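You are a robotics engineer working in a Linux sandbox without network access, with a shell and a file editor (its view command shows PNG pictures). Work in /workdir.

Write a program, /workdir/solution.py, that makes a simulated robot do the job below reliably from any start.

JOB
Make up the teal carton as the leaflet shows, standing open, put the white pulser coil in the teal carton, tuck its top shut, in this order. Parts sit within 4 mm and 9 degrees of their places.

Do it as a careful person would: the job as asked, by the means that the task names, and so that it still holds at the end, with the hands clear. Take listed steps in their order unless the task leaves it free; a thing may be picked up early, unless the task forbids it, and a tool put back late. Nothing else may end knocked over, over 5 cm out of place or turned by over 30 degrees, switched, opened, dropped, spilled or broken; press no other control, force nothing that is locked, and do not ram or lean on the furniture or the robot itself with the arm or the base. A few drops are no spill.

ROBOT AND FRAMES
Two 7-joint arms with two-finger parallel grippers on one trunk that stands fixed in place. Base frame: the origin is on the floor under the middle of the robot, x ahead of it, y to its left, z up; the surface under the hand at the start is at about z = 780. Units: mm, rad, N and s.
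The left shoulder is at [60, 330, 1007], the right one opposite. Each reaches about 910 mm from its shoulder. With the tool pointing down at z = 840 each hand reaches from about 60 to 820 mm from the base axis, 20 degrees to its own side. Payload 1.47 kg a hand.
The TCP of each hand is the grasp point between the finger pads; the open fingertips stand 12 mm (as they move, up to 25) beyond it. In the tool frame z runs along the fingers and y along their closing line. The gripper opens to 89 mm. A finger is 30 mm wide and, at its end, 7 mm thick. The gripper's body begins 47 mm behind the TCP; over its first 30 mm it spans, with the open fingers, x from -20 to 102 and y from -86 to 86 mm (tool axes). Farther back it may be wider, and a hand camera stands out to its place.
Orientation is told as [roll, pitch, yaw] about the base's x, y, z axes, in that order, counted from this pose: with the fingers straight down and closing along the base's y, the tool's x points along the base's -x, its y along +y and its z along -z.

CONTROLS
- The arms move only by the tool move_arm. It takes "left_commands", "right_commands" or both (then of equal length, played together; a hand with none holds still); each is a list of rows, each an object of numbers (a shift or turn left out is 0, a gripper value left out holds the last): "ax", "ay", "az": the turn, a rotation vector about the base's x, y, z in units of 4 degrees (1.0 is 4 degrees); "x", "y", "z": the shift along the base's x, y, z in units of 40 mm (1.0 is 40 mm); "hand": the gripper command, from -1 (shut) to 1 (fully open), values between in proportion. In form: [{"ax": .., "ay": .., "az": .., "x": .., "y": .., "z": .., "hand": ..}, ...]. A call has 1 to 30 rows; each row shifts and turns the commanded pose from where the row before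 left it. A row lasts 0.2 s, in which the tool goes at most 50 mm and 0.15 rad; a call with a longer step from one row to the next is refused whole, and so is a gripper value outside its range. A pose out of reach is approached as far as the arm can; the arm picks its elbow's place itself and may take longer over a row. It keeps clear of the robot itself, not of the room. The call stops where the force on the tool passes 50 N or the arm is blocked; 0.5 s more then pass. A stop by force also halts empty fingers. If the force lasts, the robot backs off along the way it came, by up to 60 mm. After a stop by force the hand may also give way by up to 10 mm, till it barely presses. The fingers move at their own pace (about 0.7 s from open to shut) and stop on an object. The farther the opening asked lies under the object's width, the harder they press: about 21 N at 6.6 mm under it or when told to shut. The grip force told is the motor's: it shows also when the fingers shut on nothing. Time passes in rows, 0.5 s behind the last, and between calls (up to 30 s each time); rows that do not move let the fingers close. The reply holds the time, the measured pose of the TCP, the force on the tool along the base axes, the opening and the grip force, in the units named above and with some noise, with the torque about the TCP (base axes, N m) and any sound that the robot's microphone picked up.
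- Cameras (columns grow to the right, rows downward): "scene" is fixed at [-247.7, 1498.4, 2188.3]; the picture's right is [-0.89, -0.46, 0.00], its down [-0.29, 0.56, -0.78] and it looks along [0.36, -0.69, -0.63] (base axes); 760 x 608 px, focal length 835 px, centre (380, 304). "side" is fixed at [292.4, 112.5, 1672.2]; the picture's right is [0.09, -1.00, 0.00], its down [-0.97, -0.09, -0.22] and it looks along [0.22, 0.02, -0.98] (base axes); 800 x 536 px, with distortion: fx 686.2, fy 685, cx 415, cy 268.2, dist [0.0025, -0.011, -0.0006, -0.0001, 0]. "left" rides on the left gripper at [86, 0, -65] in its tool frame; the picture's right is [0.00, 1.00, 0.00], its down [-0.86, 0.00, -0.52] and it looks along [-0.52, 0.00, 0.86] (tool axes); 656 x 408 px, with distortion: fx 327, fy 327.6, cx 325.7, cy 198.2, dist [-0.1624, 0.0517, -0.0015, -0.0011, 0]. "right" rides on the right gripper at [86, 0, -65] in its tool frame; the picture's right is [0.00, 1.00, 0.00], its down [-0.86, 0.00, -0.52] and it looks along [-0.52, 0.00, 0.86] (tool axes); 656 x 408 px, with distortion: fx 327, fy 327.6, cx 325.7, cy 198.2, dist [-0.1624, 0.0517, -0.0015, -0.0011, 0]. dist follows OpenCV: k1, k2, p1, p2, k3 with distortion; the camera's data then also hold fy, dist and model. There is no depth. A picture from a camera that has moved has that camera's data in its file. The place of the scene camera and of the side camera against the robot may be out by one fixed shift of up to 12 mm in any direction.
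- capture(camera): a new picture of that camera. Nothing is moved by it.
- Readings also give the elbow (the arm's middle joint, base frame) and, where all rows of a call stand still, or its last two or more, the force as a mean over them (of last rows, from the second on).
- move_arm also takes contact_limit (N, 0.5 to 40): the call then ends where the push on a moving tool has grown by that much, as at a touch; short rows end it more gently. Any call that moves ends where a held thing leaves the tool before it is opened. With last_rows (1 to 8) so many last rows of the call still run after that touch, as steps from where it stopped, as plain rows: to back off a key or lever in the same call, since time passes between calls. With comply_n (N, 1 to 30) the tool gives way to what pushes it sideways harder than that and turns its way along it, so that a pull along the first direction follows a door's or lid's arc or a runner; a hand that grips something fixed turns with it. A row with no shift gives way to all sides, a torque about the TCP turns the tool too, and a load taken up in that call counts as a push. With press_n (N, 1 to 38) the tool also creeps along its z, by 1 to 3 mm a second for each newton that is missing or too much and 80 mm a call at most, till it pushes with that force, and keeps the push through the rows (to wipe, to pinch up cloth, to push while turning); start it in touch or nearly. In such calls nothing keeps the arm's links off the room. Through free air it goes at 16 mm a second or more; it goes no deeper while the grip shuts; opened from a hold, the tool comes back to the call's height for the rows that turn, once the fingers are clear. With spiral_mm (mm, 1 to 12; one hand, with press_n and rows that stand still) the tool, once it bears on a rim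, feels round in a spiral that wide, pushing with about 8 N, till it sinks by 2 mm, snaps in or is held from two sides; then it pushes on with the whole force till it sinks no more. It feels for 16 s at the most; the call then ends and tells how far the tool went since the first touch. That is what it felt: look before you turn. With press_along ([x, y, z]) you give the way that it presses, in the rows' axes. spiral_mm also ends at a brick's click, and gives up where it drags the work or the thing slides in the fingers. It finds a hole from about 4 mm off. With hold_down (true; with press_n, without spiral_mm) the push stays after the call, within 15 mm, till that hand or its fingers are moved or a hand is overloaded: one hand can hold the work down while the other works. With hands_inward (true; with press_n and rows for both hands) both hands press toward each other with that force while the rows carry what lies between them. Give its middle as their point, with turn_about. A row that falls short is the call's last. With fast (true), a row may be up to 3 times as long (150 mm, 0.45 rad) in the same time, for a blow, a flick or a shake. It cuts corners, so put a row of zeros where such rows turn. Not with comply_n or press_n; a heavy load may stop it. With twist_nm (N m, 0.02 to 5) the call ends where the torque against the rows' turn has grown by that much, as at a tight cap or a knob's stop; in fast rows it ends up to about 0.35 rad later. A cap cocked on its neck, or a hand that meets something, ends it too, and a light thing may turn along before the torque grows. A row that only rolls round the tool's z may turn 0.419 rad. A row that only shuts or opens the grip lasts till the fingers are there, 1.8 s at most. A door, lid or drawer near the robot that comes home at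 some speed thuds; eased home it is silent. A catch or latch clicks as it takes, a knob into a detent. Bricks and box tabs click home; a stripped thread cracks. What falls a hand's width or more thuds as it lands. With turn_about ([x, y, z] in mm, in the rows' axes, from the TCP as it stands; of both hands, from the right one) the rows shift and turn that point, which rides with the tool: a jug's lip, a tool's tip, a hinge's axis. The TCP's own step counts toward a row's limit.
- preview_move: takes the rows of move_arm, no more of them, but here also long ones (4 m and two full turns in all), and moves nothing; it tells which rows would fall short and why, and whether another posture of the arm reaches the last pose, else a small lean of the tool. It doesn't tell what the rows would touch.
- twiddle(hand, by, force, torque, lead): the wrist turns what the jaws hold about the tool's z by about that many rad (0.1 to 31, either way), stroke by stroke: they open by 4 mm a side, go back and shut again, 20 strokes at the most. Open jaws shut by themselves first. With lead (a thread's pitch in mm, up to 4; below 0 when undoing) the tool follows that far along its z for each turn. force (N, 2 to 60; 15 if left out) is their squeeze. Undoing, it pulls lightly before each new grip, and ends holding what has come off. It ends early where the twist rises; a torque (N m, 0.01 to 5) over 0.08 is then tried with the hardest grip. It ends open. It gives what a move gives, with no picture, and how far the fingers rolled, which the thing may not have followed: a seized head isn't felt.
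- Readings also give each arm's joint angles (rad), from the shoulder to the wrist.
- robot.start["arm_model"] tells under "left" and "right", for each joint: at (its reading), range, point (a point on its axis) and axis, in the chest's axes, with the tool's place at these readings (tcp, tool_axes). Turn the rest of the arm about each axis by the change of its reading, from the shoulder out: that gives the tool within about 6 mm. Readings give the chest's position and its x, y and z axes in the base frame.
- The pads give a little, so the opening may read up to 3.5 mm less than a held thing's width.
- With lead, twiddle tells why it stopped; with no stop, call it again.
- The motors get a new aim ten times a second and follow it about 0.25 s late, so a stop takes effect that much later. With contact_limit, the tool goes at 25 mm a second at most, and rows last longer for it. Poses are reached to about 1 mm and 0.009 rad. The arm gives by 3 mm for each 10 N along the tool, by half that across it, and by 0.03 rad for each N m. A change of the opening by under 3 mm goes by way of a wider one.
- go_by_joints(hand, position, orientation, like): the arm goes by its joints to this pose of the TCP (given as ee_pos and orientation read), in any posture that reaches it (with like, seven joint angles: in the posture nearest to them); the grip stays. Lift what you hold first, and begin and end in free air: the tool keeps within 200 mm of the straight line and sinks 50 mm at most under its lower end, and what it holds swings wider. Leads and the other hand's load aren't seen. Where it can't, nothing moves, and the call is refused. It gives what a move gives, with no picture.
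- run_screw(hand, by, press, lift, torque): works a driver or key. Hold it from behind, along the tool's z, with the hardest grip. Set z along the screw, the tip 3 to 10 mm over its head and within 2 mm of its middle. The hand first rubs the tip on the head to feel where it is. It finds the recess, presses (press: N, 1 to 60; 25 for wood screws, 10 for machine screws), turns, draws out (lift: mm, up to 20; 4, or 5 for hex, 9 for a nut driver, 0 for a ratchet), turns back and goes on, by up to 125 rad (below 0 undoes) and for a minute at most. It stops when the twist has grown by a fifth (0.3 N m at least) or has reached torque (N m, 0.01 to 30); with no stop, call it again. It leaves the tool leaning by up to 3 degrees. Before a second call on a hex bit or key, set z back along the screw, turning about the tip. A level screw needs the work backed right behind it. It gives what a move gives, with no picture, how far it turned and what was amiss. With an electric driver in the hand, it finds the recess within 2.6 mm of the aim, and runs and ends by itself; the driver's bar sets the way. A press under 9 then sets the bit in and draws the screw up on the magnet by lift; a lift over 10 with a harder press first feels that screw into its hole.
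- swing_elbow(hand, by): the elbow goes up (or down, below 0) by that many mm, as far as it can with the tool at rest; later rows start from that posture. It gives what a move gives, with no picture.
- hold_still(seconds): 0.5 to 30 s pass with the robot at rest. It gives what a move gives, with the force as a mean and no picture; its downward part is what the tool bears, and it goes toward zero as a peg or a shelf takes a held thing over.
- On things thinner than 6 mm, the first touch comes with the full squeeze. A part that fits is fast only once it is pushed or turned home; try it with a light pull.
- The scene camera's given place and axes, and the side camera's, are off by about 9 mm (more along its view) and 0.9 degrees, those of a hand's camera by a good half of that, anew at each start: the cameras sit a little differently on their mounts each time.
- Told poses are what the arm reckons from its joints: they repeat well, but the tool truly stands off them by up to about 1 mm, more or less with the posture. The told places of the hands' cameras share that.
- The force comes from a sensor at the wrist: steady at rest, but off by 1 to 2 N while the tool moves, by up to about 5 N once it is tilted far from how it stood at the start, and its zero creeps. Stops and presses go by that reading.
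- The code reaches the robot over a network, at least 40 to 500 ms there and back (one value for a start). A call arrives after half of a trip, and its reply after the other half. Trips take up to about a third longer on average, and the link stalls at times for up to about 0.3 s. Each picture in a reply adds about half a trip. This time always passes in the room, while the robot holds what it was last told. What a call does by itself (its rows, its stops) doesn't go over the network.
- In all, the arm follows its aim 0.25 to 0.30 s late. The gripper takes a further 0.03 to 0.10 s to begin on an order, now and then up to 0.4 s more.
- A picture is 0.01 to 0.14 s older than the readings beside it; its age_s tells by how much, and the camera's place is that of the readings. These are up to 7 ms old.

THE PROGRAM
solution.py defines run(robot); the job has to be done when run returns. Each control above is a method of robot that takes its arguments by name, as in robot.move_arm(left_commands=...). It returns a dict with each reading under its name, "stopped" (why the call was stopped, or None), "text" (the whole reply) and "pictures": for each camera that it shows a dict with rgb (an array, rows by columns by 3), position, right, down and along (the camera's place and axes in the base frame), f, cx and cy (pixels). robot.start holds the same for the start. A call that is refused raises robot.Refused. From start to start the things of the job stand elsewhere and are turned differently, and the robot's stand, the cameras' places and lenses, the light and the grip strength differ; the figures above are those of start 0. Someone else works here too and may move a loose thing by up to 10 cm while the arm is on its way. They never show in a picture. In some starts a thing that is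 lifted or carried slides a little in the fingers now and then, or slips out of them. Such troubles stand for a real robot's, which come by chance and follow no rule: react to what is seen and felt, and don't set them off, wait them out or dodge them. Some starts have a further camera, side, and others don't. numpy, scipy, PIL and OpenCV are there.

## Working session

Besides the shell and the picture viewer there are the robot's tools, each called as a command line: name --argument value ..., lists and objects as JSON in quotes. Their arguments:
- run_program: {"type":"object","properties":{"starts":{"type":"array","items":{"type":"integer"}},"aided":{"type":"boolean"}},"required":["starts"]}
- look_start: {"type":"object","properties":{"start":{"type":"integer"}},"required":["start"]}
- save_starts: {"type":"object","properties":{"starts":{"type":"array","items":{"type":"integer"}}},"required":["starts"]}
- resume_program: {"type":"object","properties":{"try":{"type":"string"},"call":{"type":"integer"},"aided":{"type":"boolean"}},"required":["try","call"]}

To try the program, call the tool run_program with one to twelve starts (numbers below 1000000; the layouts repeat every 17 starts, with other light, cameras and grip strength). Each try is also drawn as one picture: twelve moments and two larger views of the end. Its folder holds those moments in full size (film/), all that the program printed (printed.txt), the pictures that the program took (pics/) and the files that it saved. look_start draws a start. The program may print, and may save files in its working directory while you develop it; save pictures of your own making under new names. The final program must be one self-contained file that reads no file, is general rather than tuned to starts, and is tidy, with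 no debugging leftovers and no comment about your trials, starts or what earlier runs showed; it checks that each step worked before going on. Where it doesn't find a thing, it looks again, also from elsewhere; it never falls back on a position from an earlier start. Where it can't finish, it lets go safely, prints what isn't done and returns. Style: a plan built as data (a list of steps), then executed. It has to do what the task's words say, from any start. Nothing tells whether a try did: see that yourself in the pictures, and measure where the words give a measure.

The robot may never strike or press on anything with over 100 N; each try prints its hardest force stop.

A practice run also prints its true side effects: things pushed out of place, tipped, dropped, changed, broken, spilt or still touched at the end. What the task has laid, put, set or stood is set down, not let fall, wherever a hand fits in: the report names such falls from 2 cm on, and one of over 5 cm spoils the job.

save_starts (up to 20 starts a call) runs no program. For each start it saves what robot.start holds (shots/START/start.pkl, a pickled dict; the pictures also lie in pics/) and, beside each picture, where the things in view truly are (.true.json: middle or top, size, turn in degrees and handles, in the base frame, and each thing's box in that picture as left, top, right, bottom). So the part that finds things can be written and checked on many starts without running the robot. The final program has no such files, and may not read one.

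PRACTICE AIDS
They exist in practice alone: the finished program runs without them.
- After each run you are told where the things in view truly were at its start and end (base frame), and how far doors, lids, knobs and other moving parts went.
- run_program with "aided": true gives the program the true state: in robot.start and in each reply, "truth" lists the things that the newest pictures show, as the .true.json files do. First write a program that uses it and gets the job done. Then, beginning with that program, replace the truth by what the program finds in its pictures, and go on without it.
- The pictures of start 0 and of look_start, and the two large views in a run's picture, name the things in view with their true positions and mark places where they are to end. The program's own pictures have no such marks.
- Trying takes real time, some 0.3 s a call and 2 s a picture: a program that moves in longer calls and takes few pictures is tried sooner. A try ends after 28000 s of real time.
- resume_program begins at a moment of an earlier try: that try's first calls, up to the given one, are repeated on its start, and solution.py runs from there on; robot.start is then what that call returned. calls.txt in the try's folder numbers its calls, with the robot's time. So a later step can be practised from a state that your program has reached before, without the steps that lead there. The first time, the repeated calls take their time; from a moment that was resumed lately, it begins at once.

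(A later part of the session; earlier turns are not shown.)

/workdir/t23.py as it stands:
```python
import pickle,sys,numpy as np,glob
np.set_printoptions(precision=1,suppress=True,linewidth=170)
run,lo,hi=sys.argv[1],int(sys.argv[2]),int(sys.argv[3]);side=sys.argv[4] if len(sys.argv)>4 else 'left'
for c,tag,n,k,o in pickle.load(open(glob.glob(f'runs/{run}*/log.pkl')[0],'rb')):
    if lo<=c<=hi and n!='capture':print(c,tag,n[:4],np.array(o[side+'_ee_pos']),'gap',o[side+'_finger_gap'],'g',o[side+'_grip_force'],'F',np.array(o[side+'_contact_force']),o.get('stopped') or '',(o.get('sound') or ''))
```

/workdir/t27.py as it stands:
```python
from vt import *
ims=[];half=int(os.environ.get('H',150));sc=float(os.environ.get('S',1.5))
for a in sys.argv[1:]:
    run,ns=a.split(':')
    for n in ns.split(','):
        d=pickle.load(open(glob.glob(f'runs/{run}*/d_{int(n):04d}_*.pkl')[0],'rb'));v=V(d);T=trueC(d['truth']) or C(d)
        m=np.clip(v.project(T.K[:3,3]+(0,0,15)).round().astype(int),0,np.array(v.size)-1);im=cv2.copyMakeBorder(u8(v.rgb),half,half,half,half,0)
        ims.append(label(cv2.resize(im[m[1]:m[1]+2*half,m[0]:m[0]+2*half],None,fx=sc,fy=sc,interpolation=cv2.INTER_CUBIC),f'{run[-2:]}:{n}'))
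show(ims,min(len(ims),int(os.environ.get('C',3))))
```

run_program --starts '[74,75,76,77,78,79,80,81]' --aided true

```text
start 74: the program ran to its end; ended at 409 s after 228 calls; force stops 0; side effects: none; picture: runs/112_start74/film.png
truly, at the start (base frame, mm): white pulser coil middle [583.0, 18.0, 790.0], turned 40.0 degrees; teal carton top [516.0, 143.0, 819.0], turned 150.0 degrees; back box flap middle [565.0, -194.0, 915.0], turned to -18.0 degrees (shut 90.0, open -18.0); left box flap middle [456.0, -280.0, 912.0], turned to -18.0 degrees (shut 90.0, open -18.0); sealed carton middle [495.0, -233.0, 850.0], turned 0.0 degrees; sealed carton middle [542.0, -233.0, 850.0], turned 0.0 degrees; sealed carton middle [588.0, -233.0, 850.0], turned 0.0 degrees; sealed carton middle [495.0, -280.0, 850.0], turned 0.0 degrees; bottom tuck middle [490.0, 98.0, 796.0], turned to -0.0 degrees (shut 90.0, open 0.0); sealed carton middle [542.0, -280.0, 850.0], turned 0.0 degrees; top tuck middle [524.0, 245.0, 802.0], turned to 0.0 degrees (shut 90.0, open 0.0); sealed carton middle [635.0, -233.0, 850.0], turned 0.0 degrees; top lid middle [510.0, 221.0, 802.0], turned to 0.0 degrees (shut 90.0, open 0.0); bottom lid middle [504.0, 122.0, 796.0], turned to -0.0 degrees (shut 90.0, open 0.0); sealed carton middle [588.0, -280.0, 850.0], turned 0.0 degrees; bottom far-side dust flap middle [511.0, 132.0, 799.0], turned to 0.0 degrees (shut 90.0, open 0.0)
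truly, at the end (base frame, mm): teal carton middle [452.0, -21.0, 803.0], turned -69.0 degrees; white pulser coil middle [474.0, -11.0, 792.0], turned -67.0 degrees; teal carton top [473.0, -13.0, 783.0], turned -69.0 degrees; blank rest middle [510.0, 170.0, 789.0], turned -120.0 degrees; top far-side dust flap middle [470.0, -2.0, 825.0], turned to 89.3 degrees (shut 90.0, open 0.0); carton panel middle [465.0, 8.0, 803.0], turned to 91.0 degrees (shut 0.0, open 90.0); top lid middle [473.0, -13.0, 826.0], turned to 90.0 degrees (shut 90.0, open 0.0); top label-side dust flap middle [476.0, -24.0, 824.0], turned to 93.7 degrees (shut 90.0, open 0.0); top tuck middle [454.0, -20.0, 819.0], turned to 102.8 degrees (shut 90.0, open 0.0); carton panel middle [494.0, -4.0, 803.0], turned to 91.0 degrees (shut 0.0, open 90.0); bottom far-side dust flap middle [468.0, -3.0, 781.0], turned to 89.4 degrees (shut 90.0, open 0.0); side panel middle [481.0, -34.0, 803.0], turned to 91.0 degrees (shut 0.0, open 90.0); bottom tuck middle [491.0, -6.0, 787.0], turned to 103.5 degrees (shut 90.0, open 0.0); bottom lid middle [473.0, -13.0, 780.0], turned to 90.0 degrees (shut 90.0, open 0.0); bottom label-side dust flap middle [478.0, -23.0, 781.0], turned to 89.3 degrees (shut 90.0, open 0.0); back box flap middle [565.0, -194.0, 915.0], turned to -18.0 degrees (shut 90.0, open -18.0)
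truly, parts that move: back box flap turns from 90 (shut) to -18 (open) degrees: -18 at the start, -18 to -18 on the way, -18 at the end; left box flap turns from 90 (shut) to -18 (open) degrees: -18 at the start, -18 to -18 on the way, -18 at the end; bottom tuck turns from 90 (shut) to 0 (open) degrees: -0 at the start, -0 to 107.8 on the way, 103.5 at the end; top tuck turns from 90 (shut) to 0 (open) degrees: 0 at the start, 0 to 103.2 on the way, 102.8 at the end; top lid turns from 90 (shut) to 0 (open) degrees: 0 at the start, -89.2 to 90 on the way, 90 at the end; bottom lid turns from 90 (shut) to 0 (open) degrees: -0 at the start, -53.7 to 90 on the way, 90 at the end; bottom far-side dust flap turns from 90 (shut) to 0 (open) degrees: 0 at the start, 0 to 89.4 on the way, 89.4 at the end; front box flap turns from 90 (shut) to -18 (open) degrees: -18 at the start, -18 to -18 on the way, -18 at the end
1 survey: spot [473. -10.] 23 mount [ 1.7 -0.4 -2.7]
50 square: q0.51 [ 0 -3 -2  0  0  0]
65 creaseb: saw -29/50 true -29/53
82 tuckb: q0.53 [ 0 -3 -2  0  0  0] lid-29(-28) [59/53/85/78 88(87) 88(87) 98(96) 98(96) 107(108) 58.8/107.8] lid91(90) > 90.0/103.5/89.3/100.0
122 creaset: saw -26/47 true -26/50
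130 lay_back: saw -26/47 true -26/50
162 put_coil: [-1.   1.2] 2.0
170 centre_coil: [-1.   1.2] 2.0 seen [-0.6  1.8] 2.0
196 tuckt: lid-72(-58) [60/54/85/84 87(85) 87(85) 96(93) 104(103) 60.8/103.2] lid91(90) > 90.0/102.8/89.3/93.7
221 finish: lid91(90)
The coil is in the carton, and the carton is shut.
calls 228 t 408

start 75: the program ran to its end; ended at 397 s after 224 calls; force stops 0; side effects: none; picture: runs/112_start75/film.png
truly, at the start (base frame, mm): white pulser coil middle [592.0, -78.0, 790.0], turned 136.0 degrees; teal carton top [508.0, 138.0, 819.0], turned -113.0 degrees; top far-side dust flap middle [459.0, 157.0, 800.0], turned to 0.0 degrees (shut 90.0, open 0.0); carton panel middle [489.0, 146.0, 800.0], turned to 6.0 degrees (shut 0.0, open 90.0); top tuck middle [406.0, 133.0, 802.0], turned to 0.0 degrees (shut 90.0, open 0.0); top lid middle [431.0, 123.0, 802.0], turned to 0.0 degrees (shut 90.0, open 0.0); bottom far-side dust flap middle [519.0, 134.0, 799.0], turned to 0.0 degrees (shut 90.0, open 0.0); blank rest middle [482.0, 128.0, 789.0], turned -23.0 degrees; bottom lid middle [530.0, 129.0, 796.0], turned to -0.0 degrees (shut 90.0, open 0.0); carton panel middle [472.0, 105.0, 802.0], turned to 6.0 degrees (shut 0.0, open 90.0); bottom tuck middle [556.0, 118.0, 796.0], turned to -0.0 degrees (shut 90.0, open 0.0); bottom label-side dust flap middle [502.0, 92.0, 799.0], turned to -0.0 degrees (shut 90.0, open 0.0); carton leaflet middle [753.0, 154.0, 913.0], turned -47.0 degrees; back box flap middle [784.0, -127.0, 915.0], turned to -18.0 degrees (shut 90.0, open -18.0)
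truly, at the end (base frame, mm): teal carton middle [541.0, 62.0, 803.0], turned -75.0 degrees; white pulser coil middle [564.0, 67.0, 792.0], turned 109.0 degrees; teal carton top [563.0, 68.0, 783.0], turned -75.0 degrees; blank rest middle [482.0, 128.0, 789.0], turned -23.0 degrees; top far-side dust flap middle [561.0, 79.0, 825.0], turned to 89.3 degrees (shut 90.0, open 0.0); top lid middle [563.0, 67.0, 826.0], turned to 90.0 degrees (shut 90.0, open 0.0); carton panel middle [557.0, 89.0, 803.0], turned to 88.8 degrees (shut 0.0, open 90.0); top tuck middle [544.0, 62.0, 819.0], turned to 100.6 degrees (shut 90.0, open 0.0); carton panel middle [585.0, 73.0, 803.0], turned to 88.8 degrees (shut 0.0, open 90.0); side panel middle [569.0, 46.0, 803.0], turned to 88.8 degrees (shut 0.0, open 90.0); bottom far-side dust flap middle [559.0, 78.0, 781.0], turned to 89.3 degrees (shut 90.0, open 0.0); bottom tuck middle [582.0, 74.0, 787.0], turned to 99.6 degrees (shut 90.0, open 0.0); bottom lid middle [563.0, 68.0, 780.0], turned to 90.0 degrees (shut 90.0, open 0.0); bottom label-side dust flap middle [567.0, 57.0, 781.0], turned to 89.4 degrees (shut 90.0, open 0.0); carton leaflet middle [753.0, 154.0, 913.0], turned -47.0 degrees; back box flap middle [784.0, -127.0, 915.0], turned to -18.0 degrees (shut 90.0, open -18.0)
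truly, parts that move: top far-side dust flap turns from 90 (shut) to 0 (open) degrees: 0 at the start, 0 to 92.4 on the way, 89.3 at the end; carton panel turns from 0 (shut) to 90 (open) degrees: 6 at the start, 6 to 6 on the way, 6 at the end; top tuck turns from 90 (shut) to 0 (open) degrees: 0 at the start, 0 to 100.6 on the way, 100.6 at the end; top lid turns from 90 (shut) to 0 (open) degrees: 0 at the start, -89.3 to 90 on the way, 90 at the end; bottom far-side dust flap turns from 90 (shut) to 0 (open) degrees: 0 at the start, 0 to 89.4 on the way, 89.3 at the end; bottom lid turns from 90 (shut) to 0 (open) degrees: -0 at the start, -58.8 to 90 on the way, 90 at the end; carton panel turns from 0 (shut) to 90 (open) degrees: 6 at the start, 6 to 6 on the way, 6 at the end; bottom tuck turns from 90 (shut) to 0 (open) degrees: -0 at the start, -0 to 99.6 on the way, 99.6 at the end
1 survey: spot [563.  68.] 14 mount [ 0.4 -1.  -5.4]
82 tuckb: lid-34(-32) [68/78/86/90 84(84) 91(91) 95(95) 100(100) 65.5/99.6] lid90(90) > 90.0/99.6/89.3/90.2
152 pick_coil: coil err [0.1 2.2]
160 put_coil: [-0.2 -1.1] 4.0
168 centre_coil: [-0.2 -1.1] 4.0 seen [-0.6 -0.4] 3.0
194 tuckt: lid-72(-59) [60/65/84/83 85(85) 85(86) 100(101) 61.0/100.6] lid90(90) > 90.0/100.6/89.3/-
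217 finish: lid90(90)
The coil is in the carton, and the carton is shut.
calls 224 t 397

start 76: the program ran to its end; ended at 425 s after 261 calls; force stops 0; side effects: none; picture: runs/112_start76/film.png
truly, at the start (base frame, mm): white pulser coil middle [598.0, -93.0, 790.0], turned -67.0 degrees; teal carton top [558.0, -6.0, 819.0], turned 156.0 degrees; carton panel middle [526.0, 31.0, 802.0], turned to 6.0 degrees (shut 0.0, open 90.0); top lid middle [544.0, 72.0, 802.0], turned to 0.0 degrees (shut 90.0, open 0.0); side panel middle [526.0, 31.0, 799.0], turned to 6.0 degrees (shut 0.0, open 90.0); bottom label-side dust flap middle [512.0, 2.0, 799.0], turned to -0.0 degrees (shut 90.0, open 0.0); top tuck middle [555.0, 97.0, 802.0], turned to 0.0 degrees (shut 90.0, open 0.0); back box flap middle [565.0, -344.0, 915.0], turned to -18.0 degrees (shut 90.0, open -18.0); left box flap middle [456.0, -430.0, 912.0], turned to -18.0 degrees (shut 90.0, open -18.0); top far-side dust flap middle [578.0, 43.0, 800.0], turned to 0.0 degrees (shut 90.0, open 0.0); carton panel middle [566.0, 13.0, 800.0], turned to 6.0 degrees (shut 0.0, open 90.0); blank rest middle [549.0, 21.0, 789.0], turned -114.0 degrees; bottom far-side dust flap middle [554.0, -17.0, 799.0], turned to 0.0 degrees (shut 90.0, open 0.0); bottom lid middle [548.0, -28.0, 796.0], turned to -0.0 degrees (shut 90.0, open 0.0); sealed carton middle [495.0, -383.0, 850.0], turned 0.0 degrees; bottom tuck middle [537.0, -53.0, 796.0], turned to -0.0 degrees (shut 90.0, open 0.0)
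truly, at the end (base frame, mm): teal carton middle [458.0, 115.0, 803.0], turned -77.0 degrees; white pulser coil middle [482.0, 120.0, 792.0], turned -78.0 degrees; teal carton top [480.0, 120.0, 783.0], turned -77.0 degrees; top far-side dust flap middle [479.0, 132.0, 825.0], turned to 89.3 degrees (shut 90.0, open 0.0); carton panel middle [475.0, 143.0, 803.0], turned to 92.0 degrees (shut 0.0, open 90.0); top lid middle [480.0, 122.0, 826.0], turned to 90.0 degrees (shut 90.0, open 0.0); top label-side dust flap middle [481.0, 110.0, 825.0], turned to 89.7 degrees (shut 90.0, open 0.0); top tuck middle [460.0, 117.0, 819.0], turned to 100.9 degrees (shut 90.0, open 0.0); carton panel middle [502.0, 127.0, 803.0], turned to 92.0 degrees (shut 0.0, open 90.0); bottom far-side dust flap middle [477.0, 132.0, 781.0], turned to 89.3 degrees (shut 90.0, open 0.0); side panel middle [485.0, 99.0, 803.0], turned to 92.0 degrees (shut 0.0, open 90.0); bottom tuck middle [499.0, 125.0, 787.0], turned to 102.2 degrees (shut 90.0, open 0.0); bottom lid middle [480.0, 120.0, 780.0], turned to 90.0 degrees (shut 90.0, open 0.0); bottom label-side dust flap middle [483.0, 110.0, 781.0], turned to 89.4 degrees (shut 90.0, open 0.0); blank rest middle [549.0, 20.0, 789.0], turned -114.0 degrees; carton leaflet middle [747.0, -65.0, 913.0], turned -88.0 degrees
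truly, parts that move: carton panel turns from 0 (shut) to 90 (open) degrees: 6 at the start, 6 to 6 on the way, 6 at the end; top lid turns from 90 (shut) to 0 (open) degrees: 0 at the start, -92 to 90 on the way, 90 at the end; side panel turns from 0 (shut) to 90 (open) degrees: 6 at the start, 6 to 128.6 on the way, 92 at the end; bottom label-side dust flap turns from 90 (shut) to 0 (open) degrees: -0 at the start, -0 to 93.9 on the way, 89.4 at the end; top tuck turns from 90 (shut) to 0 (open) degrees: 0 at the start, 0 to 102.2 on the way, 100.9 at the end; back box flap turns from 90 (shut) to -18 (open) degrees: -18 at the start, -18 to -18 on the way, -18 at the end; left box flap turns from 90 (shut) to -18 (open) degrees: -18 at the start, -18 to -18 on the way, -18 at the end; top far-side dust flap turns from 90 (shut) to 0 (open) degrees: 0 at the start, 0 to 100 on the way, 89.3 at the end
1 survey: spot [479. 122.] 14 mount [ 5.1 -0.4  3.3]
50 lift_carton: refit 0.65 k3 S77 tilt0 [-1,1,0,0,0,-1]
102 tuckb: lid-29(-29) [62/65/85/88 q0.48 [ 1  0  0 -1  0  1] 97(98) 96(98) 98(98) 96(98) 100(101) 57.4/101.2] lid87(90) > 90.0/102.2/89.3/93.9
182 put_coil: [-3.7 -1.9] -1.0
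190 centre_coil: <stopped in row 7 (right hand): the force on the tool changed> [-1.8 -1. ] -0.0 seen [-1.9 -1.4] -1.0
227 tuckt: lid-72(-60) [64/66/86/89 95(94) 95(94) 98(98) 98(98) 102(102) 59.8/102.2] lid90(90) > 90.0/100.9/89.3/89.7
254 finish: lid90(90)
The coil is in the carton, and the carton is shut.
calls 261 t 425

start 77: the program ran to its end; ended at 338 s after 232 calls; force stops 0; side effects: none; picture: runs/112_start77/film.png
truly, at the start (base frame, mm): white pulser coil middle [530.0, 56.0, 790.0], turned 94.0 degrees; teal carton top [571.0, 212.0, 819.0], turned 171.0 degrees; back box flap middle [565.0, -194.0, 915.0], turned to -18.0 degrees (shut 90.0, open -18.0); sealed carton middle [495.0, -233.0, 850.0], turned 0.0 degrees; bottom tuck middle [563.0, 161.0, 796.0], turned to -0.0 degrees (shut 90.0, open 0.0); left box flap middle [456.0, -280.0, 912.0], turned to -18.0 degrees (shut 90.0, open -18.0); sealed carton middle [542.0, -233.0, 850.0], turned 0.0 degrees; bottom label-side dust flap middle [524.0, 208.0, 799.0], turned to -0.0 degrees (shut 90.0, open 0.0); bottom lid middle [567.0, 189.0, 796.0], turned to -0.0 degrees (shut 90.0, open 0.0); sealed carton middle [588.0, -233.0, 850.0], turned 0.0 degrees; bottom far-side dust flap middle [570.0, 200.0, 799.0], turned to 0.0 degrees (shut 90.0, open 0.0); carton leaflet middle [744.0, 62.0, 913.0], turned -92.0 degrees; sealed carton middle [495.0, -280.0, 850.0], turned 0.0 degrees; carton panel middle [531.0, 239.0, 802.0], turned to 6.0 degrees (shut 0.0, open 90.0); side panel middle [531.0, 239.0, 799.0], turned to 6.0 degrees (shut 0.0, open 90.0); top tuck middle [542.0, 311.0, 802.0], turned to 0.0 degrees (shut 90.0, open 0.0)
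truly, at the end (base frame, mm): teal carton middle [452.0, 129.0, 803.0], turned -63.0 degrees; white pulser coil middle [473.0, 139.0, 792.0], turned 115.0 degrees; teal carton top [472.0, 139.0, 783.0], turned -63.0 degrees; top far-side dust flap middle [468.0, 148.0, 825.0], turned to 89.3 degrees (shut 90.0, open 0.0); top lid middle [473.0, 137.0, 826.0], turned to 90.0 degrees (shut 90.0, open 0.0); carton panel middle [463.0, 158.0, 803.0], turned to 88.0 degrees (shut 0.0, open 90.0); top tuck middle [455.0, 128.0, 819.0], turned to 102.0 degrees (shut 90.0, open 0.0); carton panel middle [493.0, 148.0, 803.0], turned to 88.0 degrees (shut 0.0, open 90.0); side panel middle [483.0, 118.0, 803.0], turned to 88.0 degrees (shut 0.0, open 90.0); bottom far-side dust flap middle [466.0, 147.0, 781.0], turned to 89.3 degrees (shut 90.0, open 0.0); bottom tuck middle [490.0, 148.0, 787.0], turned to 99.6 degrees (shut 90.0, open 0.0); bottom lid middle [472.0, 139.0, 780.0], turned to 90.0 degrees (shut 90.0, open 0.0); blank rest middle [556.0, 235.0, 789.0], turned -99.0 degrees; bottom label-side dust flap middle [479.0, 129.0, 781.0], turned to 89.4 degrees (shut 90.0, open 0.0); carton leaflet middle [744.0, 62.0, 913.0], turned -92.0 degrees; back box flap middle [565.0, -194.0, 915.0], turned to -18.0 degrees (shut 90.0, open -18.0)
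truly, parts that move: back box flap turns from 90 (shut) to -18 (open) degrees: -18 at the start, -18 to -18 on the way, -18 at the end; bottom tuck turns from 90 (shut) to 0 (open) degrees: -0 at the start, -0 to 99.7 on the way, 99.6 at the end; left box flap turns from 90 (shut) to -18 (open) degrees: -18 at the start, -18 to -18 on the way, -18 at the end; bottom label-side dust flap turns from 90 (shut) to 0 (open) degrees: -0 at the start, -0 to 93.9 on the way, 89.4 at the end; bottom lid turns from 90 (shut) to 0 (open) degrees: -0 at the start, -55.2 to 90 on the way, 90 at the end; bottom far-side dust flap turns from 90 (shut) to 0 (open) degrees: 0 at the start, 0 to 89.4 on the way, 89.3 at the end; carton panel turns from 0 (shut) to 90 (open) degrees: 6 at the start, 6 to 6 on the way, 6 at the end; side panel turns from 0 (shut) to 90 (open) degrees: 6 at the start, 6 to 98.6 on the way, 88 at the end
1 survey: spot [473. 140.] 23 mount [  2.3   1.  -15.1]
65 creaseb: saw -24/45 true -23/46
82 tuckb: lid-24(-24) [63/46/85/82 83(82) 81(82) 96(97) 96(97) 98(98) 98(98) 100(100) 65.0/99.7] lid89(90) > 90.0/99.7/89.3/93.9
166 put_coil: [-0.5  0.3] -1.0
174 centre_coil: [-0.5  0.3] -1.0 seen [-1.4  1.1] -3.0
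200 tuckt: lid-72(-58) [62/67/84/85 81(83) 80(83) 90(92) 100(102) 62.4/102.0] lid89(90) > 89.9/102.0/89.3/-
225 finish: lid88(90)
The coil is in the carton, and the carton is shut.
calls 232 t 338

start 78: the program ran to its end; ended at 329 s after 224 calls; force stops 0; side effects: none; picture: runs/112_start78/film.png
truly, at the start (base frame, mm): white pulser coil middle [540.0, 52.0, 790.0], turned 23.0 degrees; teal carton top [554.0, 163.0, 819.0], turned 170.0 degrees; back box flap middle [565.0, -244.0, 915.0], turned to -18.0 degrees (shut 90.0, open -18.0); bottom tuck middle [544.0, 112.0, 796.0], turned to -0.0 degrees (shut 90.0, open 0.0); top tuck middle [527.0, 262.0, 802.0], turned to 0.0 degrees (shut 90.0, open 0.0); top lid middle [522.0, 235.0, 802.0], turned to 0.0 degrees (shut 90.0, open 0.0); bottom label-side dust flap middle [507.0, 160.0, 799.0], turned to -0.0 degrees (shut 90.0, open 0.0); bottom lid middle [549.0, 140.0, 796.0], turned to -0.0 degrees (shut 90.0, open 0.0); left box flap middle [456.0, -330.0, 912.0], turned to -18.0 degrees (shut 90.0, open -18.0); bottom far-side dust flap middle [553.0, 151.0, 799.0], turned to 0.0 degrees (shut 90.0, open 0.0); carton panel middle [514.0, 191.0, 802.0], turned to 6.0 degrees (shut 0.0, open 90.0); sealed carton middle [495.0, -283.0, 850.0], turned 0.0 degrees; side panel middle [514.0, 191.0, 799.0], turned to 6.0 degrees (shut 0.0, open 90.0); carton leaflet middle [741.0, 43.0, 913.0], turned -88.0 degrees; sealed carton middle [542.0, -283.0, 850.0], turned 0.0 degrees; carton panel middle [558.0, 183.0, 800.0], turned to 6.0 degrees (shut 0.0, open 90.0)
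truly, at the end (base frame, mm): teal carton middle [449.0, -57.0, 803.0], turned -87.0 degrees; white pulser coil middle [474.0, -56.0, 792.0], turned -85.0 degrees; teal carton top [472.0, -55.0, 783.0], turned -87.0 degrees; top far-side dust flap middle [473.0, -43.0, 825.0], turned to 89.3 degrees (shut 90.0, open 0.0); carton panel middle [471.0, -32.0, 803.0], turned to 92.0 degrees (shut 0.0, open 90.0); top lid middle [472.0, -54.0, 826.0], turned to 90.0 degrees (shut 90.0, open 0.0); top label-side dust flap middle [471.0, -66.0, 824.0], turned to 94.4 degrees (shut 90.0, open 0.0); blank rest middle [539.0, 187.0, 789.0], turned -101.0 degrees; top tuck middle [451.0, -55.0, 819.0], turned to 98.1 degrees (shut 90.0, open 0.0); carton panel middle [494.0, -53.0, 803.0], turned to 92.0 degrees (shut 0.0, open 90.0); bottom far-side dust flap middle [470.0, -44.0, 781.0], turned to 89.3 degrees (shut 90.0, open 0.0); side panel middle [473.0, -77.0, 803.0], turned to 92.0 degrees (shut 0.0, open 90.0); bottom tuck middle [492.0, -55.0, 787.0], turned to 98.5 degrees (shut 90.0, open 0.0); bottom lid middle [472.0, -55.0, 780.0], turned to 90.0 degrees (shut 90.0, open 0.0); bottom label-side dust flap middle [473.0, -66.0, 781.0], turned to 89.4 degrees (shut 90.0, open 0.0); back box flap middle [565.0, -244.0, 915.0], turned to -18.0 degrees (shut 90.0, open -18.0)
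truly, parts that move: back box flap turns from 90 (shut) to -18 (open) degrees: -18 at the start, -18 to -18 on the way, -18 at the end; bottom tuck turns from 90 (shut) to 0 (open) degrees: -0 at the start, -0 to 98.6 on the way, 98.5 at the end; top tuck turns from 90 (shut) to 0 (open) degrees: 0 at the start, 0 to 98.1 on the way, 98.1 at the end; top lid turns from 90 (shut) to 0 (open) degrees: 0 at the start, -89.1 to 90 on the way, 90 at the end; bottom label-side dust flap turns from 90 (shut) to 0 (open) degrees: -0 at the start, -0 to 91.1 on the way, 89.4 at the end; bottom lid turns from 90 (shut) to 0 (open) degrees: -0 at the start, -57 to 90 on the way, 90 at the end; left box flap turns from 90 (shut) to -18 (open) degrees: -18 at the start, -18 to -18 on the way, -18 at the end; bottom far-side dust flap turns from 90 (shut) to 0 (open) degrees: 0 at the start, 0 to 89.4 on the way, 89.3 at the end
1 survey: spot [473. -52.] 5 mount [ 2.4 -1.  10. ]
65 creaseb: saw -24/48 true -25/50
82 tuckb: lid-24(-26) [62/50/85/79 86(86) 87(86) 95(95) 100(99) 61.1/98.6] lid90(90) > 90.0/98.6/89.3/91.1
160 put_coil: [-1.5 -2. ] 0.0
168 centre_coil: [-1.5 -2. ] 0.0 seen [-0.4 -0.4] -1.0
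194 tuckt: lid-72(-58) [61/63/86/87 84(84) 84(84) 100(98) 59.3/98.1] lid90(90) > 90.0/98.1/89.3/94.4
217 finish: lid90(90)
The coil is in the carton, and the carton is shut.
calls 224 t 329

start 79: the program ran to its end; ended at 399 s after 247 calls; force stops 0; side effects: none; picture: runs/112_start79/film.png
truly, at the start (base frame, mm): white pulser coil middle [555.0, 56.0, 790.0], turned -36.0 degrees; teal carton top [545.0, 194.0, 819.0], turned 148.0 degrees; back box flap middle [565.0, -194.0, 915.0], turned to -18.0 degrees (shut 90.0, open -18.0); left box flap middle [456.0, -280.0, 912.0], turned to -18.0 degrees (shut 90.0, open -18.0); sealed carton middle [495.0, -233.0, 850.0], turned 0.0 degrees; sealed carton middle [542.0, -233.0, 850.0], turned 0.0 degrees; carton panel middle [519.0, 235.0, 802.0], turned to 6.0 degrees (shut 0.0, open 90.0); bottom label-side dust flap middle [500.0, 208.0, 799.0], turned to -0.0 degrees (shut 90.0, open 0.0); top lid middle [542.0, 273.0, 802.0], turned to 0.0 degrees (shut 90.0, open 0.0); sealed carton middle [588.0, -233.0, 850.0], turned 0.0 degrees; top tuck middle [556.0, 296.0, 802.0], turned to 0.0 degrees (shut 90.0, open 0.0); bottom tuck middle [518.0, 150.0, 796.0], turned to -0.0 degrees (shut 90.0, open 0.0); sealed carton middle [495.0, -280.0, 850.0], turned 0.0 degrees; bottom far-side dust flap middle [540.0, 184.0, 799.0], turned to 0.0 degrees (shut 90.0, open 0.0); carton panel middle [556.0, 212.0, 800.0], turned to 6.0 degrees (shut 0.0, open 90.0); bottom lid middle [532.0, 174.0, 796.0], turned to -0.0 degrees (shut 90.0, open 0.0)
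truly, at the end (base frame, mm): teal carton middle [451.0, 94.0, 803.0], turned -70.0 degrees; white pulser coil middle [472.0, 102.0, 792.0], turned -71.0 degrees; teal carton top [472.0, 102.0, 783.0], turned -70.0 degrees; top far-side dust flap middle [469.0, 114.0, 825.0], turned to 89.3 degrees (shut 90.0, open 0.0); carton panel middle [464.0, 124.0, 803.0], turned to 92.0 degrees (shut 0.0, open 90.0); top lid middle [471.0, 104.0, 826.0], turned to 90.0 degrees (shut 90.0, open 0.0); top label-side dust flap middle [474.0, 92.0, 825.0], turned to 91.1 degrees (shut 90.0, open 0.0); blank rest middle [540.0, 222.0, 789.0], turned -122.0 degrees; top tuck middle [453.0, 97.0, 819.0], turned to 100.8 degrees (shut 90.0, open 0.0); carton panel middle [492.0, 111.0, 803.0], turned to 92.0 degrees (shut 0.0, open 90.0); bottom far-side dust flap middle [467.0, 113.0, 781.0], turned to 89.3 degrees (shut 90.0, open 0.0); side panel middle [479.0, 82.0, 803.0], turned to 92.0 degrees (shut 0.0, open 90.0); bottom tuck middle [491.0, 109.0, 787.0], turned to 99.6 degrees (shut 90.0, open 0.0); bottom lid middle [472.0, 102.0, 780.0], turned to 90.0 degrees (shut 90.0, open 0.0); bottom label-side dust flap middle [476.0, 93.0, 781.0], turned to 89.4 degrees (shut 90.0, open 0.0); carton leaflet middle [738.0, 54.0, 913.0], turned -88.0 degrees
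truly, parts that move: back box flap turns from 90 (shut) to -18 (open) degrees: -18 at the start, -18 to -18 on the way, -18 at the end; left box flap turns from 90 (shut) to -18 (open) degrees: -18 at the start, -18 to -18 on the way, -18 at the end; carton panel turns from 0 (shut) to 90 (open) degrees: 6 at the start, 6 to 6 on the way, 6 at the end; bottom label-side dust flap turns from 90 (shut) to 0 (open) degrees: -0 at the start, -0 to 89.8 on the way, 89.4 at the end; top lid turns from 90 (shut) to 0 (open) degrees: 0 at the start, -91.4 to 90 on the way, 90 at the end; top tuck turns from 90 (shut) to 0 (open) degrees: 0 at the start, 0 to 100.8 on the way, 100.8 at the end; bottom tuck turns from 90 (shut) to 0 (open) degrees: -0 at the start, -0 to 99.7 on the way, 99.6 at the end; bottom far-side dust flap turns from 90 (shut) to 0 (open) degrees: 0 at the start, 0 to 89.4 on the way, 89.3 at the end
1 survey: spot [473. 104.] 23 mount [4.3 6.7 0.5]
65 creaseb: short [ 607.   66. 1079.] -69 [-42. -16.   1.] [ 0.6  0.8  0.2  0.6 -0.1  1.8  1.9] saw -87/0 true -61/78
crease the bottom tuck: the tuck is not creased
76 creaseb: short [ 607.   66. 1079.] -69 [-42. -16.   2.] [ 0.6  0.8  0.2  0.6 -0.1  1.8  1.9] saw -87/0 true -60/78
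crease the bottom tuck: the tuck is not creased
103 tuckb: lid-59(-62) [65/77/86/90 q0.51 [ 1  0  0 -1  1  1] 92(92) 95(96) 98(100) 100(100) 63.5/99.7] lid91(90) > 90.0/99.6/89.3/89.8
141 creaset: saw -26/46 true -26/48
149 lay_back: saw -26/46 true -26/48
181 put_coil: [-0.4 -1.8] -2.0
189 centre_coil: [-0.4 -1.8] -2.0 seen [0.  0.1] 1.0
215 tuckt: lid-72(-58) [63/55/86/84 88(86) 88(86) 98(98) 102(101) 61.2/100.8] lid91(90) > 90.0/100.8/89.3/91.1
240 finish: lid91(90)
The coil is in the carton, and the carton is shut.
calls 247 t 398

start 80: the program ran to its end; ended at 403 s after 277 calls; force stops 0; side effects: none; picture: runs/112_start80/film.png
truly, at the start (base frame, mm): white pulser coil middle [489.0, -49.0, 790.0], turned 49.0 degrees; teal carton top [577.0, 66.0, 819.0], turned -156.0 degrees; back box flap middle [565.0, -344.0, 915.0], turned to -18.0 degrees (shut 90.0, open -18.0); top tuck middle [499.0, 132.0, 802.0], turned to 0.0 degrees (shut 90.0, open 0.0); top lid middle [511.0, 107.0, 802.0], turned to 0.0 degrees (shut 90.0, open 0.0); bottom label-side dust flap middle [541.0, 36.0, 799.0], turned to -0.0 degrees (shut 90.0, open 0.0); left box flap middle [456.0, -430.0, 912.0], turned to -18.0 degrees (shut 90.0, open -18.0); carton panel middle [529.0, 66.0, 802.0], turned to 6.0 degrees (shut 0.0, open 90.0); side panel middle [529.0, 66.0, 799.0], turned to 6.0 degrees (shut 0.0, open 90.0); top far-side dust flap middle [555.0, 113.0, 800.0], turned to 0.0 degrees (shut 90.0, open 0.0); sealed carton middle [495.0, -383.0, 850.0], turned 0.0 degrees; carton panel middle [569.0, 85.0, 800.0], turned to 6.0 degrees (shut 0.0, open 90.0); bottom tuck middle [599.0, 19.0, 796.0], turned to -0.0 degrees (shut 90.0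, open 0.0); bottom lid middle [587.0, 44.0, 796.0], turned to -0.0 degrees (shut 90.0, open 0.0); bottom far-side dust flap middle [583.0, 56.0, 799.0], turned to 0.0 degrees (shut 90.0, open 0.0); blank rest middle [552.0, 77.0, 789.0], turned -66.0 degrees
truly, at the end (base frame, mm): teal carton middle [535.0, -134.0, 803.0], turned -98.0 degrees; white pulser coil middle [557.0, -137.0, 792.0], turned -95.0 degrees; teal carton top [558.0, -137.0, 783.0], turned -98.0 degrees; blank rest middle [552.0, 76.0, 789.0], turned -66.0 degrees; top far-side dust flap middle [560.0, -126.0, 825.0], turned to 89.3 degrees (shut 90.0, open 0.0); top lid middle [557.0, -138.0, 826.0], turned to 90.0 degrees (shut 90.0, open 0.0); carton panel middle [561.0, -115.0, 803.0], turned to 89.1 degrees (shut 0.0, open 90.0); top tuck middle [538.0, -135.0, 819.0], turned to 101.6 degrees (shut 90.0, open 0.0); carton panel middle [580.0, -141.0, 803.0], turned to 89.1 degrees (shut 0.0, open 90.0); side panel middle [554.0, -159.0, 803.0], turned to 89.1 degrees (shut 0.0, open 90.0); carton leaflet middle [742.0, -74.0, 913.0], turned -91.0 degrees; bottom far-side dust flap middle [558.0, -126.0, 781.0], turned to 89.3 degrees (shut 90.0, open 0.0); bottom tuck middle [578.0, -140.0, 787.0], turned to 99.4 degrees (shut 90.0, open 0.0); bottom lid middle [558.0, -137.0, 780.0], turned to 90.0 degrees (shut 90.0, open 0.0); bottom label-side dust flap middle [557.0, -149.0, 781.0], turned to 89.3 degrees (shut 90.0, open 0.0); back box flap middle [565.0, -344.0, 915.0], turned to -18.0 degrees (shut 90.0, open -18.0)
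truly, parts that move: back box flap turns from 90 (shut) to -18 (open) degrees: -18 at the start, -18 to -18 on the way, -18 at the end; top tuck turns from 90 (shut) to 0 (open) degrees: 0 at the start, -0.2 to 101.6 on the way, 101.6 at the end; top lid turns from 90 (shut) to 0 (open) degrees: 0 at the start, -86.8 to 90 on the way, 90 at the end; bottom label-side dust flap turns from 90 (shut) to 0 (open) degrees: -0 at the start, -0 to 100 on the way, 89.3 at the end; left box flap turns from 90 (shut) to -18 (open) degrees: -18 at the start, -18 to -18 on the way, -18 at the end; carton panel turns from 0 (shut) to 90 (open) degrees: 6 at the start, 6 to 6 on the way, 6 at the end; side panel turns from 0 (shut) to 90 (open) degrees: 6 at the start, 6 to 132.3 on the way, 89.1 at the end; top far-side dust flap turns from 90 (shut) to 0 (open) degrees: 0 at the start, 0 to 98.9 on the way, 89.3 at the end
1 survey: spot [ 557. -136.] -8 mount [-0.4 -2.9  2.3]
41 lift_carton: refit 0.73 k3 S70 tilt-0 [0,0,0,0,1,0]
50 square: q0.53 [-1 11  6 -3  0  0]
square the carton: the carton is not square in the hand
109 tuckb: lid-32(-31) [71/60/87/100 81(82) 95(92) 99(95) 99(95) 102(99) 67.8/99.4] lid88(90) > 90.0/99.4/89.3/100.0
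157 lay_back: M0.93@164
165 widen: M0.27@167
put the coil in: the right hand has lost its load
210 put_coil: [-0.2 -0.5] 2.0
218 centre_coil: [-0.2 -0.5] 2.0 seen [-1.   0.2] 2.0
223 steady: q0.48 [ 0  0 -1 -1  1  0]
245 tuckt: lid-72(-84) [65/78/85/91 86(86) 88(88) 98(97) 102(102) 65.2/101.6] lid89(90) > 90.0/101.6/89.3/-
270 finish: lid89(90)
The coil is in the carton, and the carton is shut.
calls 277 t 403

start 81: the program ran to its end; ended at 359 s after 246 calls; force stops 0; side effects: none; picture: runs/112_start81/film.png
truly, at the start (base frame, mm): white pulser coil middle [581.0, 37.0, 790.0], turned -74.0 degrees; teal carton top [557.0, 170.0, 819.0], turned 151.0 degrees; back box flap middle [565.0, -244.0, 915.0], turned to -18.0 degrees (shut 90.0, open -18.0); left box flap middle [456.0, -330.0, 912.0], turned to -18.0 degrees (shut 90.0, open -18.0); sealed carton middle [495.0, -283.0, 850.0], turned 0.0 degrees; sealed carton middle [542.0, -283.0, 850.0], turned 0.0 degrees; sealed carton middle [588.0, -283.0, 850.0], turned 0.0 degrees; sealed carton middle [495.0, -330.0, 850.0], turned 0.0 degrees; carton panel middle [528.0, 209.0, 802.0], turned to 6.0 degrees (shut 0.0, open 90.0); bottom label-side dust flap middle [511.0, 181.0, 799.0], turned to -0.0 degrees (shut 90.0, open 0.0); sealed carton middle [542.0, -330.0, 850.0], turned 0.0 degrees; side panel middle [528.0, 209.0, 799.0], turned to 6.0 degrees (shut 0.0, open 90.0); top lid middle [549.0, 248.0, 802.0], turned to 0.0 degrees (shut 90.0, open 0.0); sealed carton middle [635.0, -283.0, 850.0], turned 0.0 degrees; top tuck middle [563.0, 272.0, 802.0], turned to 0.0 degrees (shut 90.0, open 0.0); sealed carton middle [588.0, -330.0, 850.0], turned 0.0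 degrees
truly, at the end (base frame, mm): teal carton middle [500.0, -52.0, 803.0], turned -75.0 degrees; white pulser coil middle [521.0, -45.0, 792.0], turned 101.0 degrees; teal carton top [522.0, -46.0, 783.0], turned -75.0 degrees; top far-side dust flap middle [520.0, -36.0, 825.0], turned to 89.3 degrees (shut 90.0, open 0.0); top lid middle [522.0, -47.0, 826.0], turned to 90.0 degrees (shut 90.0, open 0.0); carton panel middle [516.0, -25.0, 803.0], turned to 88.8 degrees (shut 0.0, open 90.0); blank rest middle [550.0, 197.0, 789.0], turned -118.0 degrees; top tuck middle [502.0, -52.0, 819.0], turned to 101.3 degrees (shut 90.0, open 0.0); carton panel middle [543.0, -41.0, 803.0], turned to 88.8 degrees (shut 0.0, open 90.0); side panel middle [527.0, -68.0, 803.0], turned to 88.8 degrees (shut 0.0, open 90.0); bottom far-side dust flap middle [518.0, -36.0, 781.0], turned to 89.3 degrees (shut 90.0, open 0.0); bottom tuck middle [541.0, -41.0, 787.0], turned to 98.0 degrees (shut 90.0, open 0.0); bottom lid middle [522.0, -46.0, 780.0], turned to 90.0 degrees (shut 90.0, open 0.0); back box flap middle [565.0, -244.0, 915.0], turned to -18.0 degrees (shut 90.0, open -18.0); bottom label-side dust flap middle [526.0, -57.0, 781.0], turned to 89.3 degrees (shut 90.0, open 0.0); sealed carton middle [542.0, -283.0, 850.0], turned 0.0 degrees
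truly, parts that move: back box flap turns from 90 (shut) to -18 (open) degrees: -18 at the start, -18 to -18 on the way, -18 at the end; left box flap turns from 90 (shut) to -18 (open) degrees: -18 at the start, -18 to -18 on the way, -18 at the end; carton panel turns from 0 (shut) to 90 (open) degrees: 6 at the start, 6 to 6 on the way, 6 at the end; bottom label-side dust flap turns from 90 (shut) to 0 (open) degrees: -0 at the start, -0 to 91.4 on the way, 89.3 at the end; side panel turns from 0 (shut) to 90 (open) degrees: 6 at the start, 5.9 to 132.7 on the way, 88.8 at the end; top lid turns from 90 (shut) to 0 (open) degrees: 0 at the start, -90.8 to 90 on the way, 90 at the end; top tuck turns from 90 (shut) to 0 (open) degrees: 0 at the start, 0 to 111.4 on the way, 101.3 at the end; right box flap turns from 90 (shut) to -18 (open) degrees: -18 at the start, -18 to -18 on the way, -18 at the end
1 survey: spot [521. -46.] 14 mount [ 3.3 -2.9 -0.8]
82 tuckb: lid-26(-27) [64/59/85/91 100(98) 58.3/98.0] lid90(90) > 90.0/98.0/89.3/91.4
146 pick_coil: coil err [-0.6  2.6]
154 put_coil: [-0.3  1.3] -3.0
162 centre_coil: [-0.3  1.3] -3.0 seen [0.2 1.2] -2.0
188 tuckt: lid-72(-59) [62/66/84/86 96(94) 94(94) 96(94) 98(96) 97(97) 112(111) 60.2/111.4]
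tuck the top shut: the tuck does not point at the slot
216 tuckt: lid-45(-38) [66/56/85/90 82(82) 90(88) 102(101) 63.9/101.3] lid88(90) > 90.0/101.3/89.3/-
239 finish: lid88(90)
The coil is in the carton, and the carton is shut.
calls 246 t 359
```

```bash
cd /workdir
ls runs/112_start79 | grep -E "crease|pinch"; python3 t23.py 112_start80 155 170 right; python3 t23.py 112_start80 155 170 left | cut -c1-90; python3 t23.py 112_start80 178 210 right | cut -c1-200; H=150 S=1.0 C=4 python3 t27.py 112_start79:73,76,84,87,95,97
```

```text
d_0073_creaseb.pkl
d_0075_creaseb.pkl
d_0084_creaseb.pkl
d_0086_creaseb.pkl
d_0094_creaseb.pkl
d_0096_pinch_flaps.pkl
d_0103_pinch_flaps.pkl
d_0149_creaset.pkl
state_0065_creaseb.pkl
state_0076_creaseb.pkl
state_0086_creaseb.pkl
state_0094_pinch_flaps.pkl
state_0141_creaset.pkl
155 creaset move [ 569.3 -140.8 1060.4] gap 16.1 g 0.0 F [-0.3 -0.1 -0.4]  
156 creaset move [ 596.8 -128.2 1081.4] gap 16.1 g 0.0 F [-0.1 -0.2 -0.4]  
158 lay_back move [ 597.  -128.5 1081.8] gap 16.1 g 0.0 F [-0.1  0.  -0.2]  
160 lay_back move [ 550.5 -133.8 1023.1] gap 5.7 g 0.1 F [-0.1  0.1 -0.3]  
161 lay_back move [ 570.4 -136.1 1007.2] gap 5.7 g 0.0 F [-0.2  0.1 -0.1]  
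162 lay_back move [ 590.  -142.9  998.7] gap 5.2 g 0.0 F [-0.6  0.   1.7]  
163 lay_back hold [ 589.8 -143.1  998.2] gap 5.2 g 0.1 F [-0.7 -0.6  1.4]  
164 lay_back move [ 582.8 -145.3 1002. ] gap 5.7 g 0.1 F [ 9.5 -0.3 -0.6]  
165 lay_back move [ 547.8 -134.3 1060.3] gap 16.1 g 0.1 F [-0.2  0.4 -0.3]  
166 widen move [ 549.1 -127.8 1056.5] gap 5.7 g 0.0 F [-0.4  0.3  0. ]  
167 widen move [ 549.7 -129.4 1010. ] gap 6.0 g 0.1 F [-1.2  0.2  4.6]  
168 widen move [ 547.3 -147.9 1007.6] gap 6.0 g 0.0 F [-0.4 -0.1 -0.1]  
169 widen hold [ 547.3 -147.6 1007.8] gap 6.0 g 0.1 F [-0.3  0.   0. ]  
170 widen move [ 548.5 -136.8 1060.6] gap 16.1 g 0.1 F [-0.4  0.1 -0.3]  
155 creaset move [ 554.6 -106.7  956. ] gap 45.5 g 19.1 F [-0.4 -0.2  0.4]  
156 creaset move [ 554.7 -106.6  956. ] gap 45.5 g 19.0 F [-0.4 -0.1  0. ]  
158 lay_back move [ 554.6 -106.7  956. ] gap 45.5 g 19.2 F [-0.3  0.1  0. ]  
160 lay_back move [ 554.6 -106.7  956. ] gap 45.5 g 19.7 F [-0.5  0.1 -0.1]  
161 lay_back move [ 554.7 -106.7  956.3] gap 45.5 g 19.9 F [-0.3  0.1  0.1]  
162 lay_back move [ 555.1 -106.1  956.2] gap 45.5 g 19.6 F [ 0.2  0.2 -1.5]  
163 lay_back hold [ 555.  -106.3  956. ] gap 45.5 g 19.5 F [ 0.2  0.7 -1.5]  
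164 lay_back move [ 550.6 -109.8  956.3] gap 45.5 g 19.6 F [-9.9  0.5  0.4]  
165 lay_back move [ 554.4 -106.3  956. ] gap 45.5 g 19.9 F [-0.4 -0.1  0. ]  
166 widen move [ 554.3 -106.4  956. ] gap 45.5 g 18.9 F [-0.2 -0.1 -0.3]  
167 widen move [ 554.3 -106.2  953.7] gap 45.5 g 20.1 F [ 0.4 -0.5 -4.4]  
168 widen move [ 554.7 -106.5  957.3] gap 45.5 g 19.4 F [-0.4  0.2  0. ]  
169 widen hold [ 554.7 -106.5  956.5] gap 45.5 g 19.3 F [-0.2  0.2  0.2]  
170 widen move [ 555.  -106.5  956.4] gap 45.5 g 19.6 F [-0.1  0.  -0.1]  
179 stand move [ 554.9 -150.3  924.6] gap 16.1 g 0.1 F [-0.6 -0.5 -0.1]  
181 stand move [ 555.3 -150.8  924.8] gap 16.1 g 0.1 F [-0.3 -0.1 -0.1]  
182 pick_coil move [ 554.4 -150.7  948.9] gap 16.1 g 0.0 F [-0.5 -0.5 -0.8]  
183 pick_coil move [490.8 -48.1 914.2] gap 40.0 g 0.0 F [-0.7 -0.3 -0.3]  
184 pick_coil move [489.6 -48.8 853.6] gap 40.0 g 0.1 F [-0.5 -0.1  0. ]  
186 pick_coil move [490.1 -48.9 812.4] gap 40.0 g 0.0 F [-0.1  0.  -0.4]  
188 pick_coil move [490.2 -49.  812.7] gap 23.9 g 24.9 F [-0.1  0.1  0.1]  
189 pick_coil move [489.6 -49.7 897.1] gap 23.9 g 25.2 F [-0.5 -0.4 -0.9]  
190 put_coil move [508.3 -77.6 900.9] gap 14.0 g 0.0 F [-0.2 -0.7 -0.3] stopped in row 7 (right hand): the held thing left the tool; the commanded pose is now the measured one 
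191 put_coil move [507.7 -77.1 971.2] gap 14.0 g 0.1 F [-0.2 -0.1 -0.4]  
192 put_coil move [507.8 -77.1 970.9] gap 14.0 g 0.0 F [-0.3 -0.4 -0.3]  
193 put_coil move [507.8 -77.1 971. ] gap 14.0 g 0.0 F [-0.4 -0.2 -0.4]  
194 recover_coil move [566.5 -79.7 912.1] gap 14.0 g 0.2 F [-0.4  0.2 -0.3]  
196 recover_coil move [565.8 -80.2 999.6] gap 14.0 g 0.1 F [-0.4 -0.3 -0.5]  
197 recover_coil go_b [ 399.6 -300.  1100.2] gap 14.0 g 0.1 F [-0.1 -0.1 -0.2]  
198 recover_coil go_b [ 399.8 -299.8 1100. ] gap 14.0 g 0.1 F [-0.4 -0.2 -0.3]  
199 recover_coil move [404.  -77.3 969.3] gap 14.0 g 0.0 F [-0.4 -0.2 -0.3]  
201 recover_coil move [440.2 -89.8 920.5] gap 14.0 g 0.0 F [ 0.  -0.1 -0.2]  
203 pick_coil move [439.3 -89.9 945.4] gap 14.0 g 0.1 F [-0.3  0.  -0.2]  
204 pick_coil move [495.9 -55.2 914.3] gap 40.0 g 0.1 F [-0.2 -0.2  0. ]  
205 pick_coil move [493.6 -56.3 852.8] gap 40.0 g 0.0 F [-0.2 -0.1  0. ]  
207 pick_coil move [493.6 -56.7 811.9] gap 40.0 g 0.1 F [-0.5 -0.1 -0.2]  
209 pick_coil move [494.1 -57.  812.1] gap 23.9 g 24.7 F [-0.4  0.  -0.1]  
210 pick_coil move [494.2 -56.9 897.7] gap 23.9 g 25.2 F [-0.3  0.1 -0.4]  Traceback (most recent call last):
  File "/workdir/t27.py", line 6, in <module>
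    d=pickle.load(open(glob.glob(f'runs/{run}*/d_{int(n):04d}_*.pkl')[0],'rb'));v=V(d);T=trueC(d['truth']) or C(d)
                       ~~~~~~~~~~~~~~~~~~~~~~~~~~~~~~~~~~~~~~~~~~~~~~^^^
IndexError: list index out of range
```

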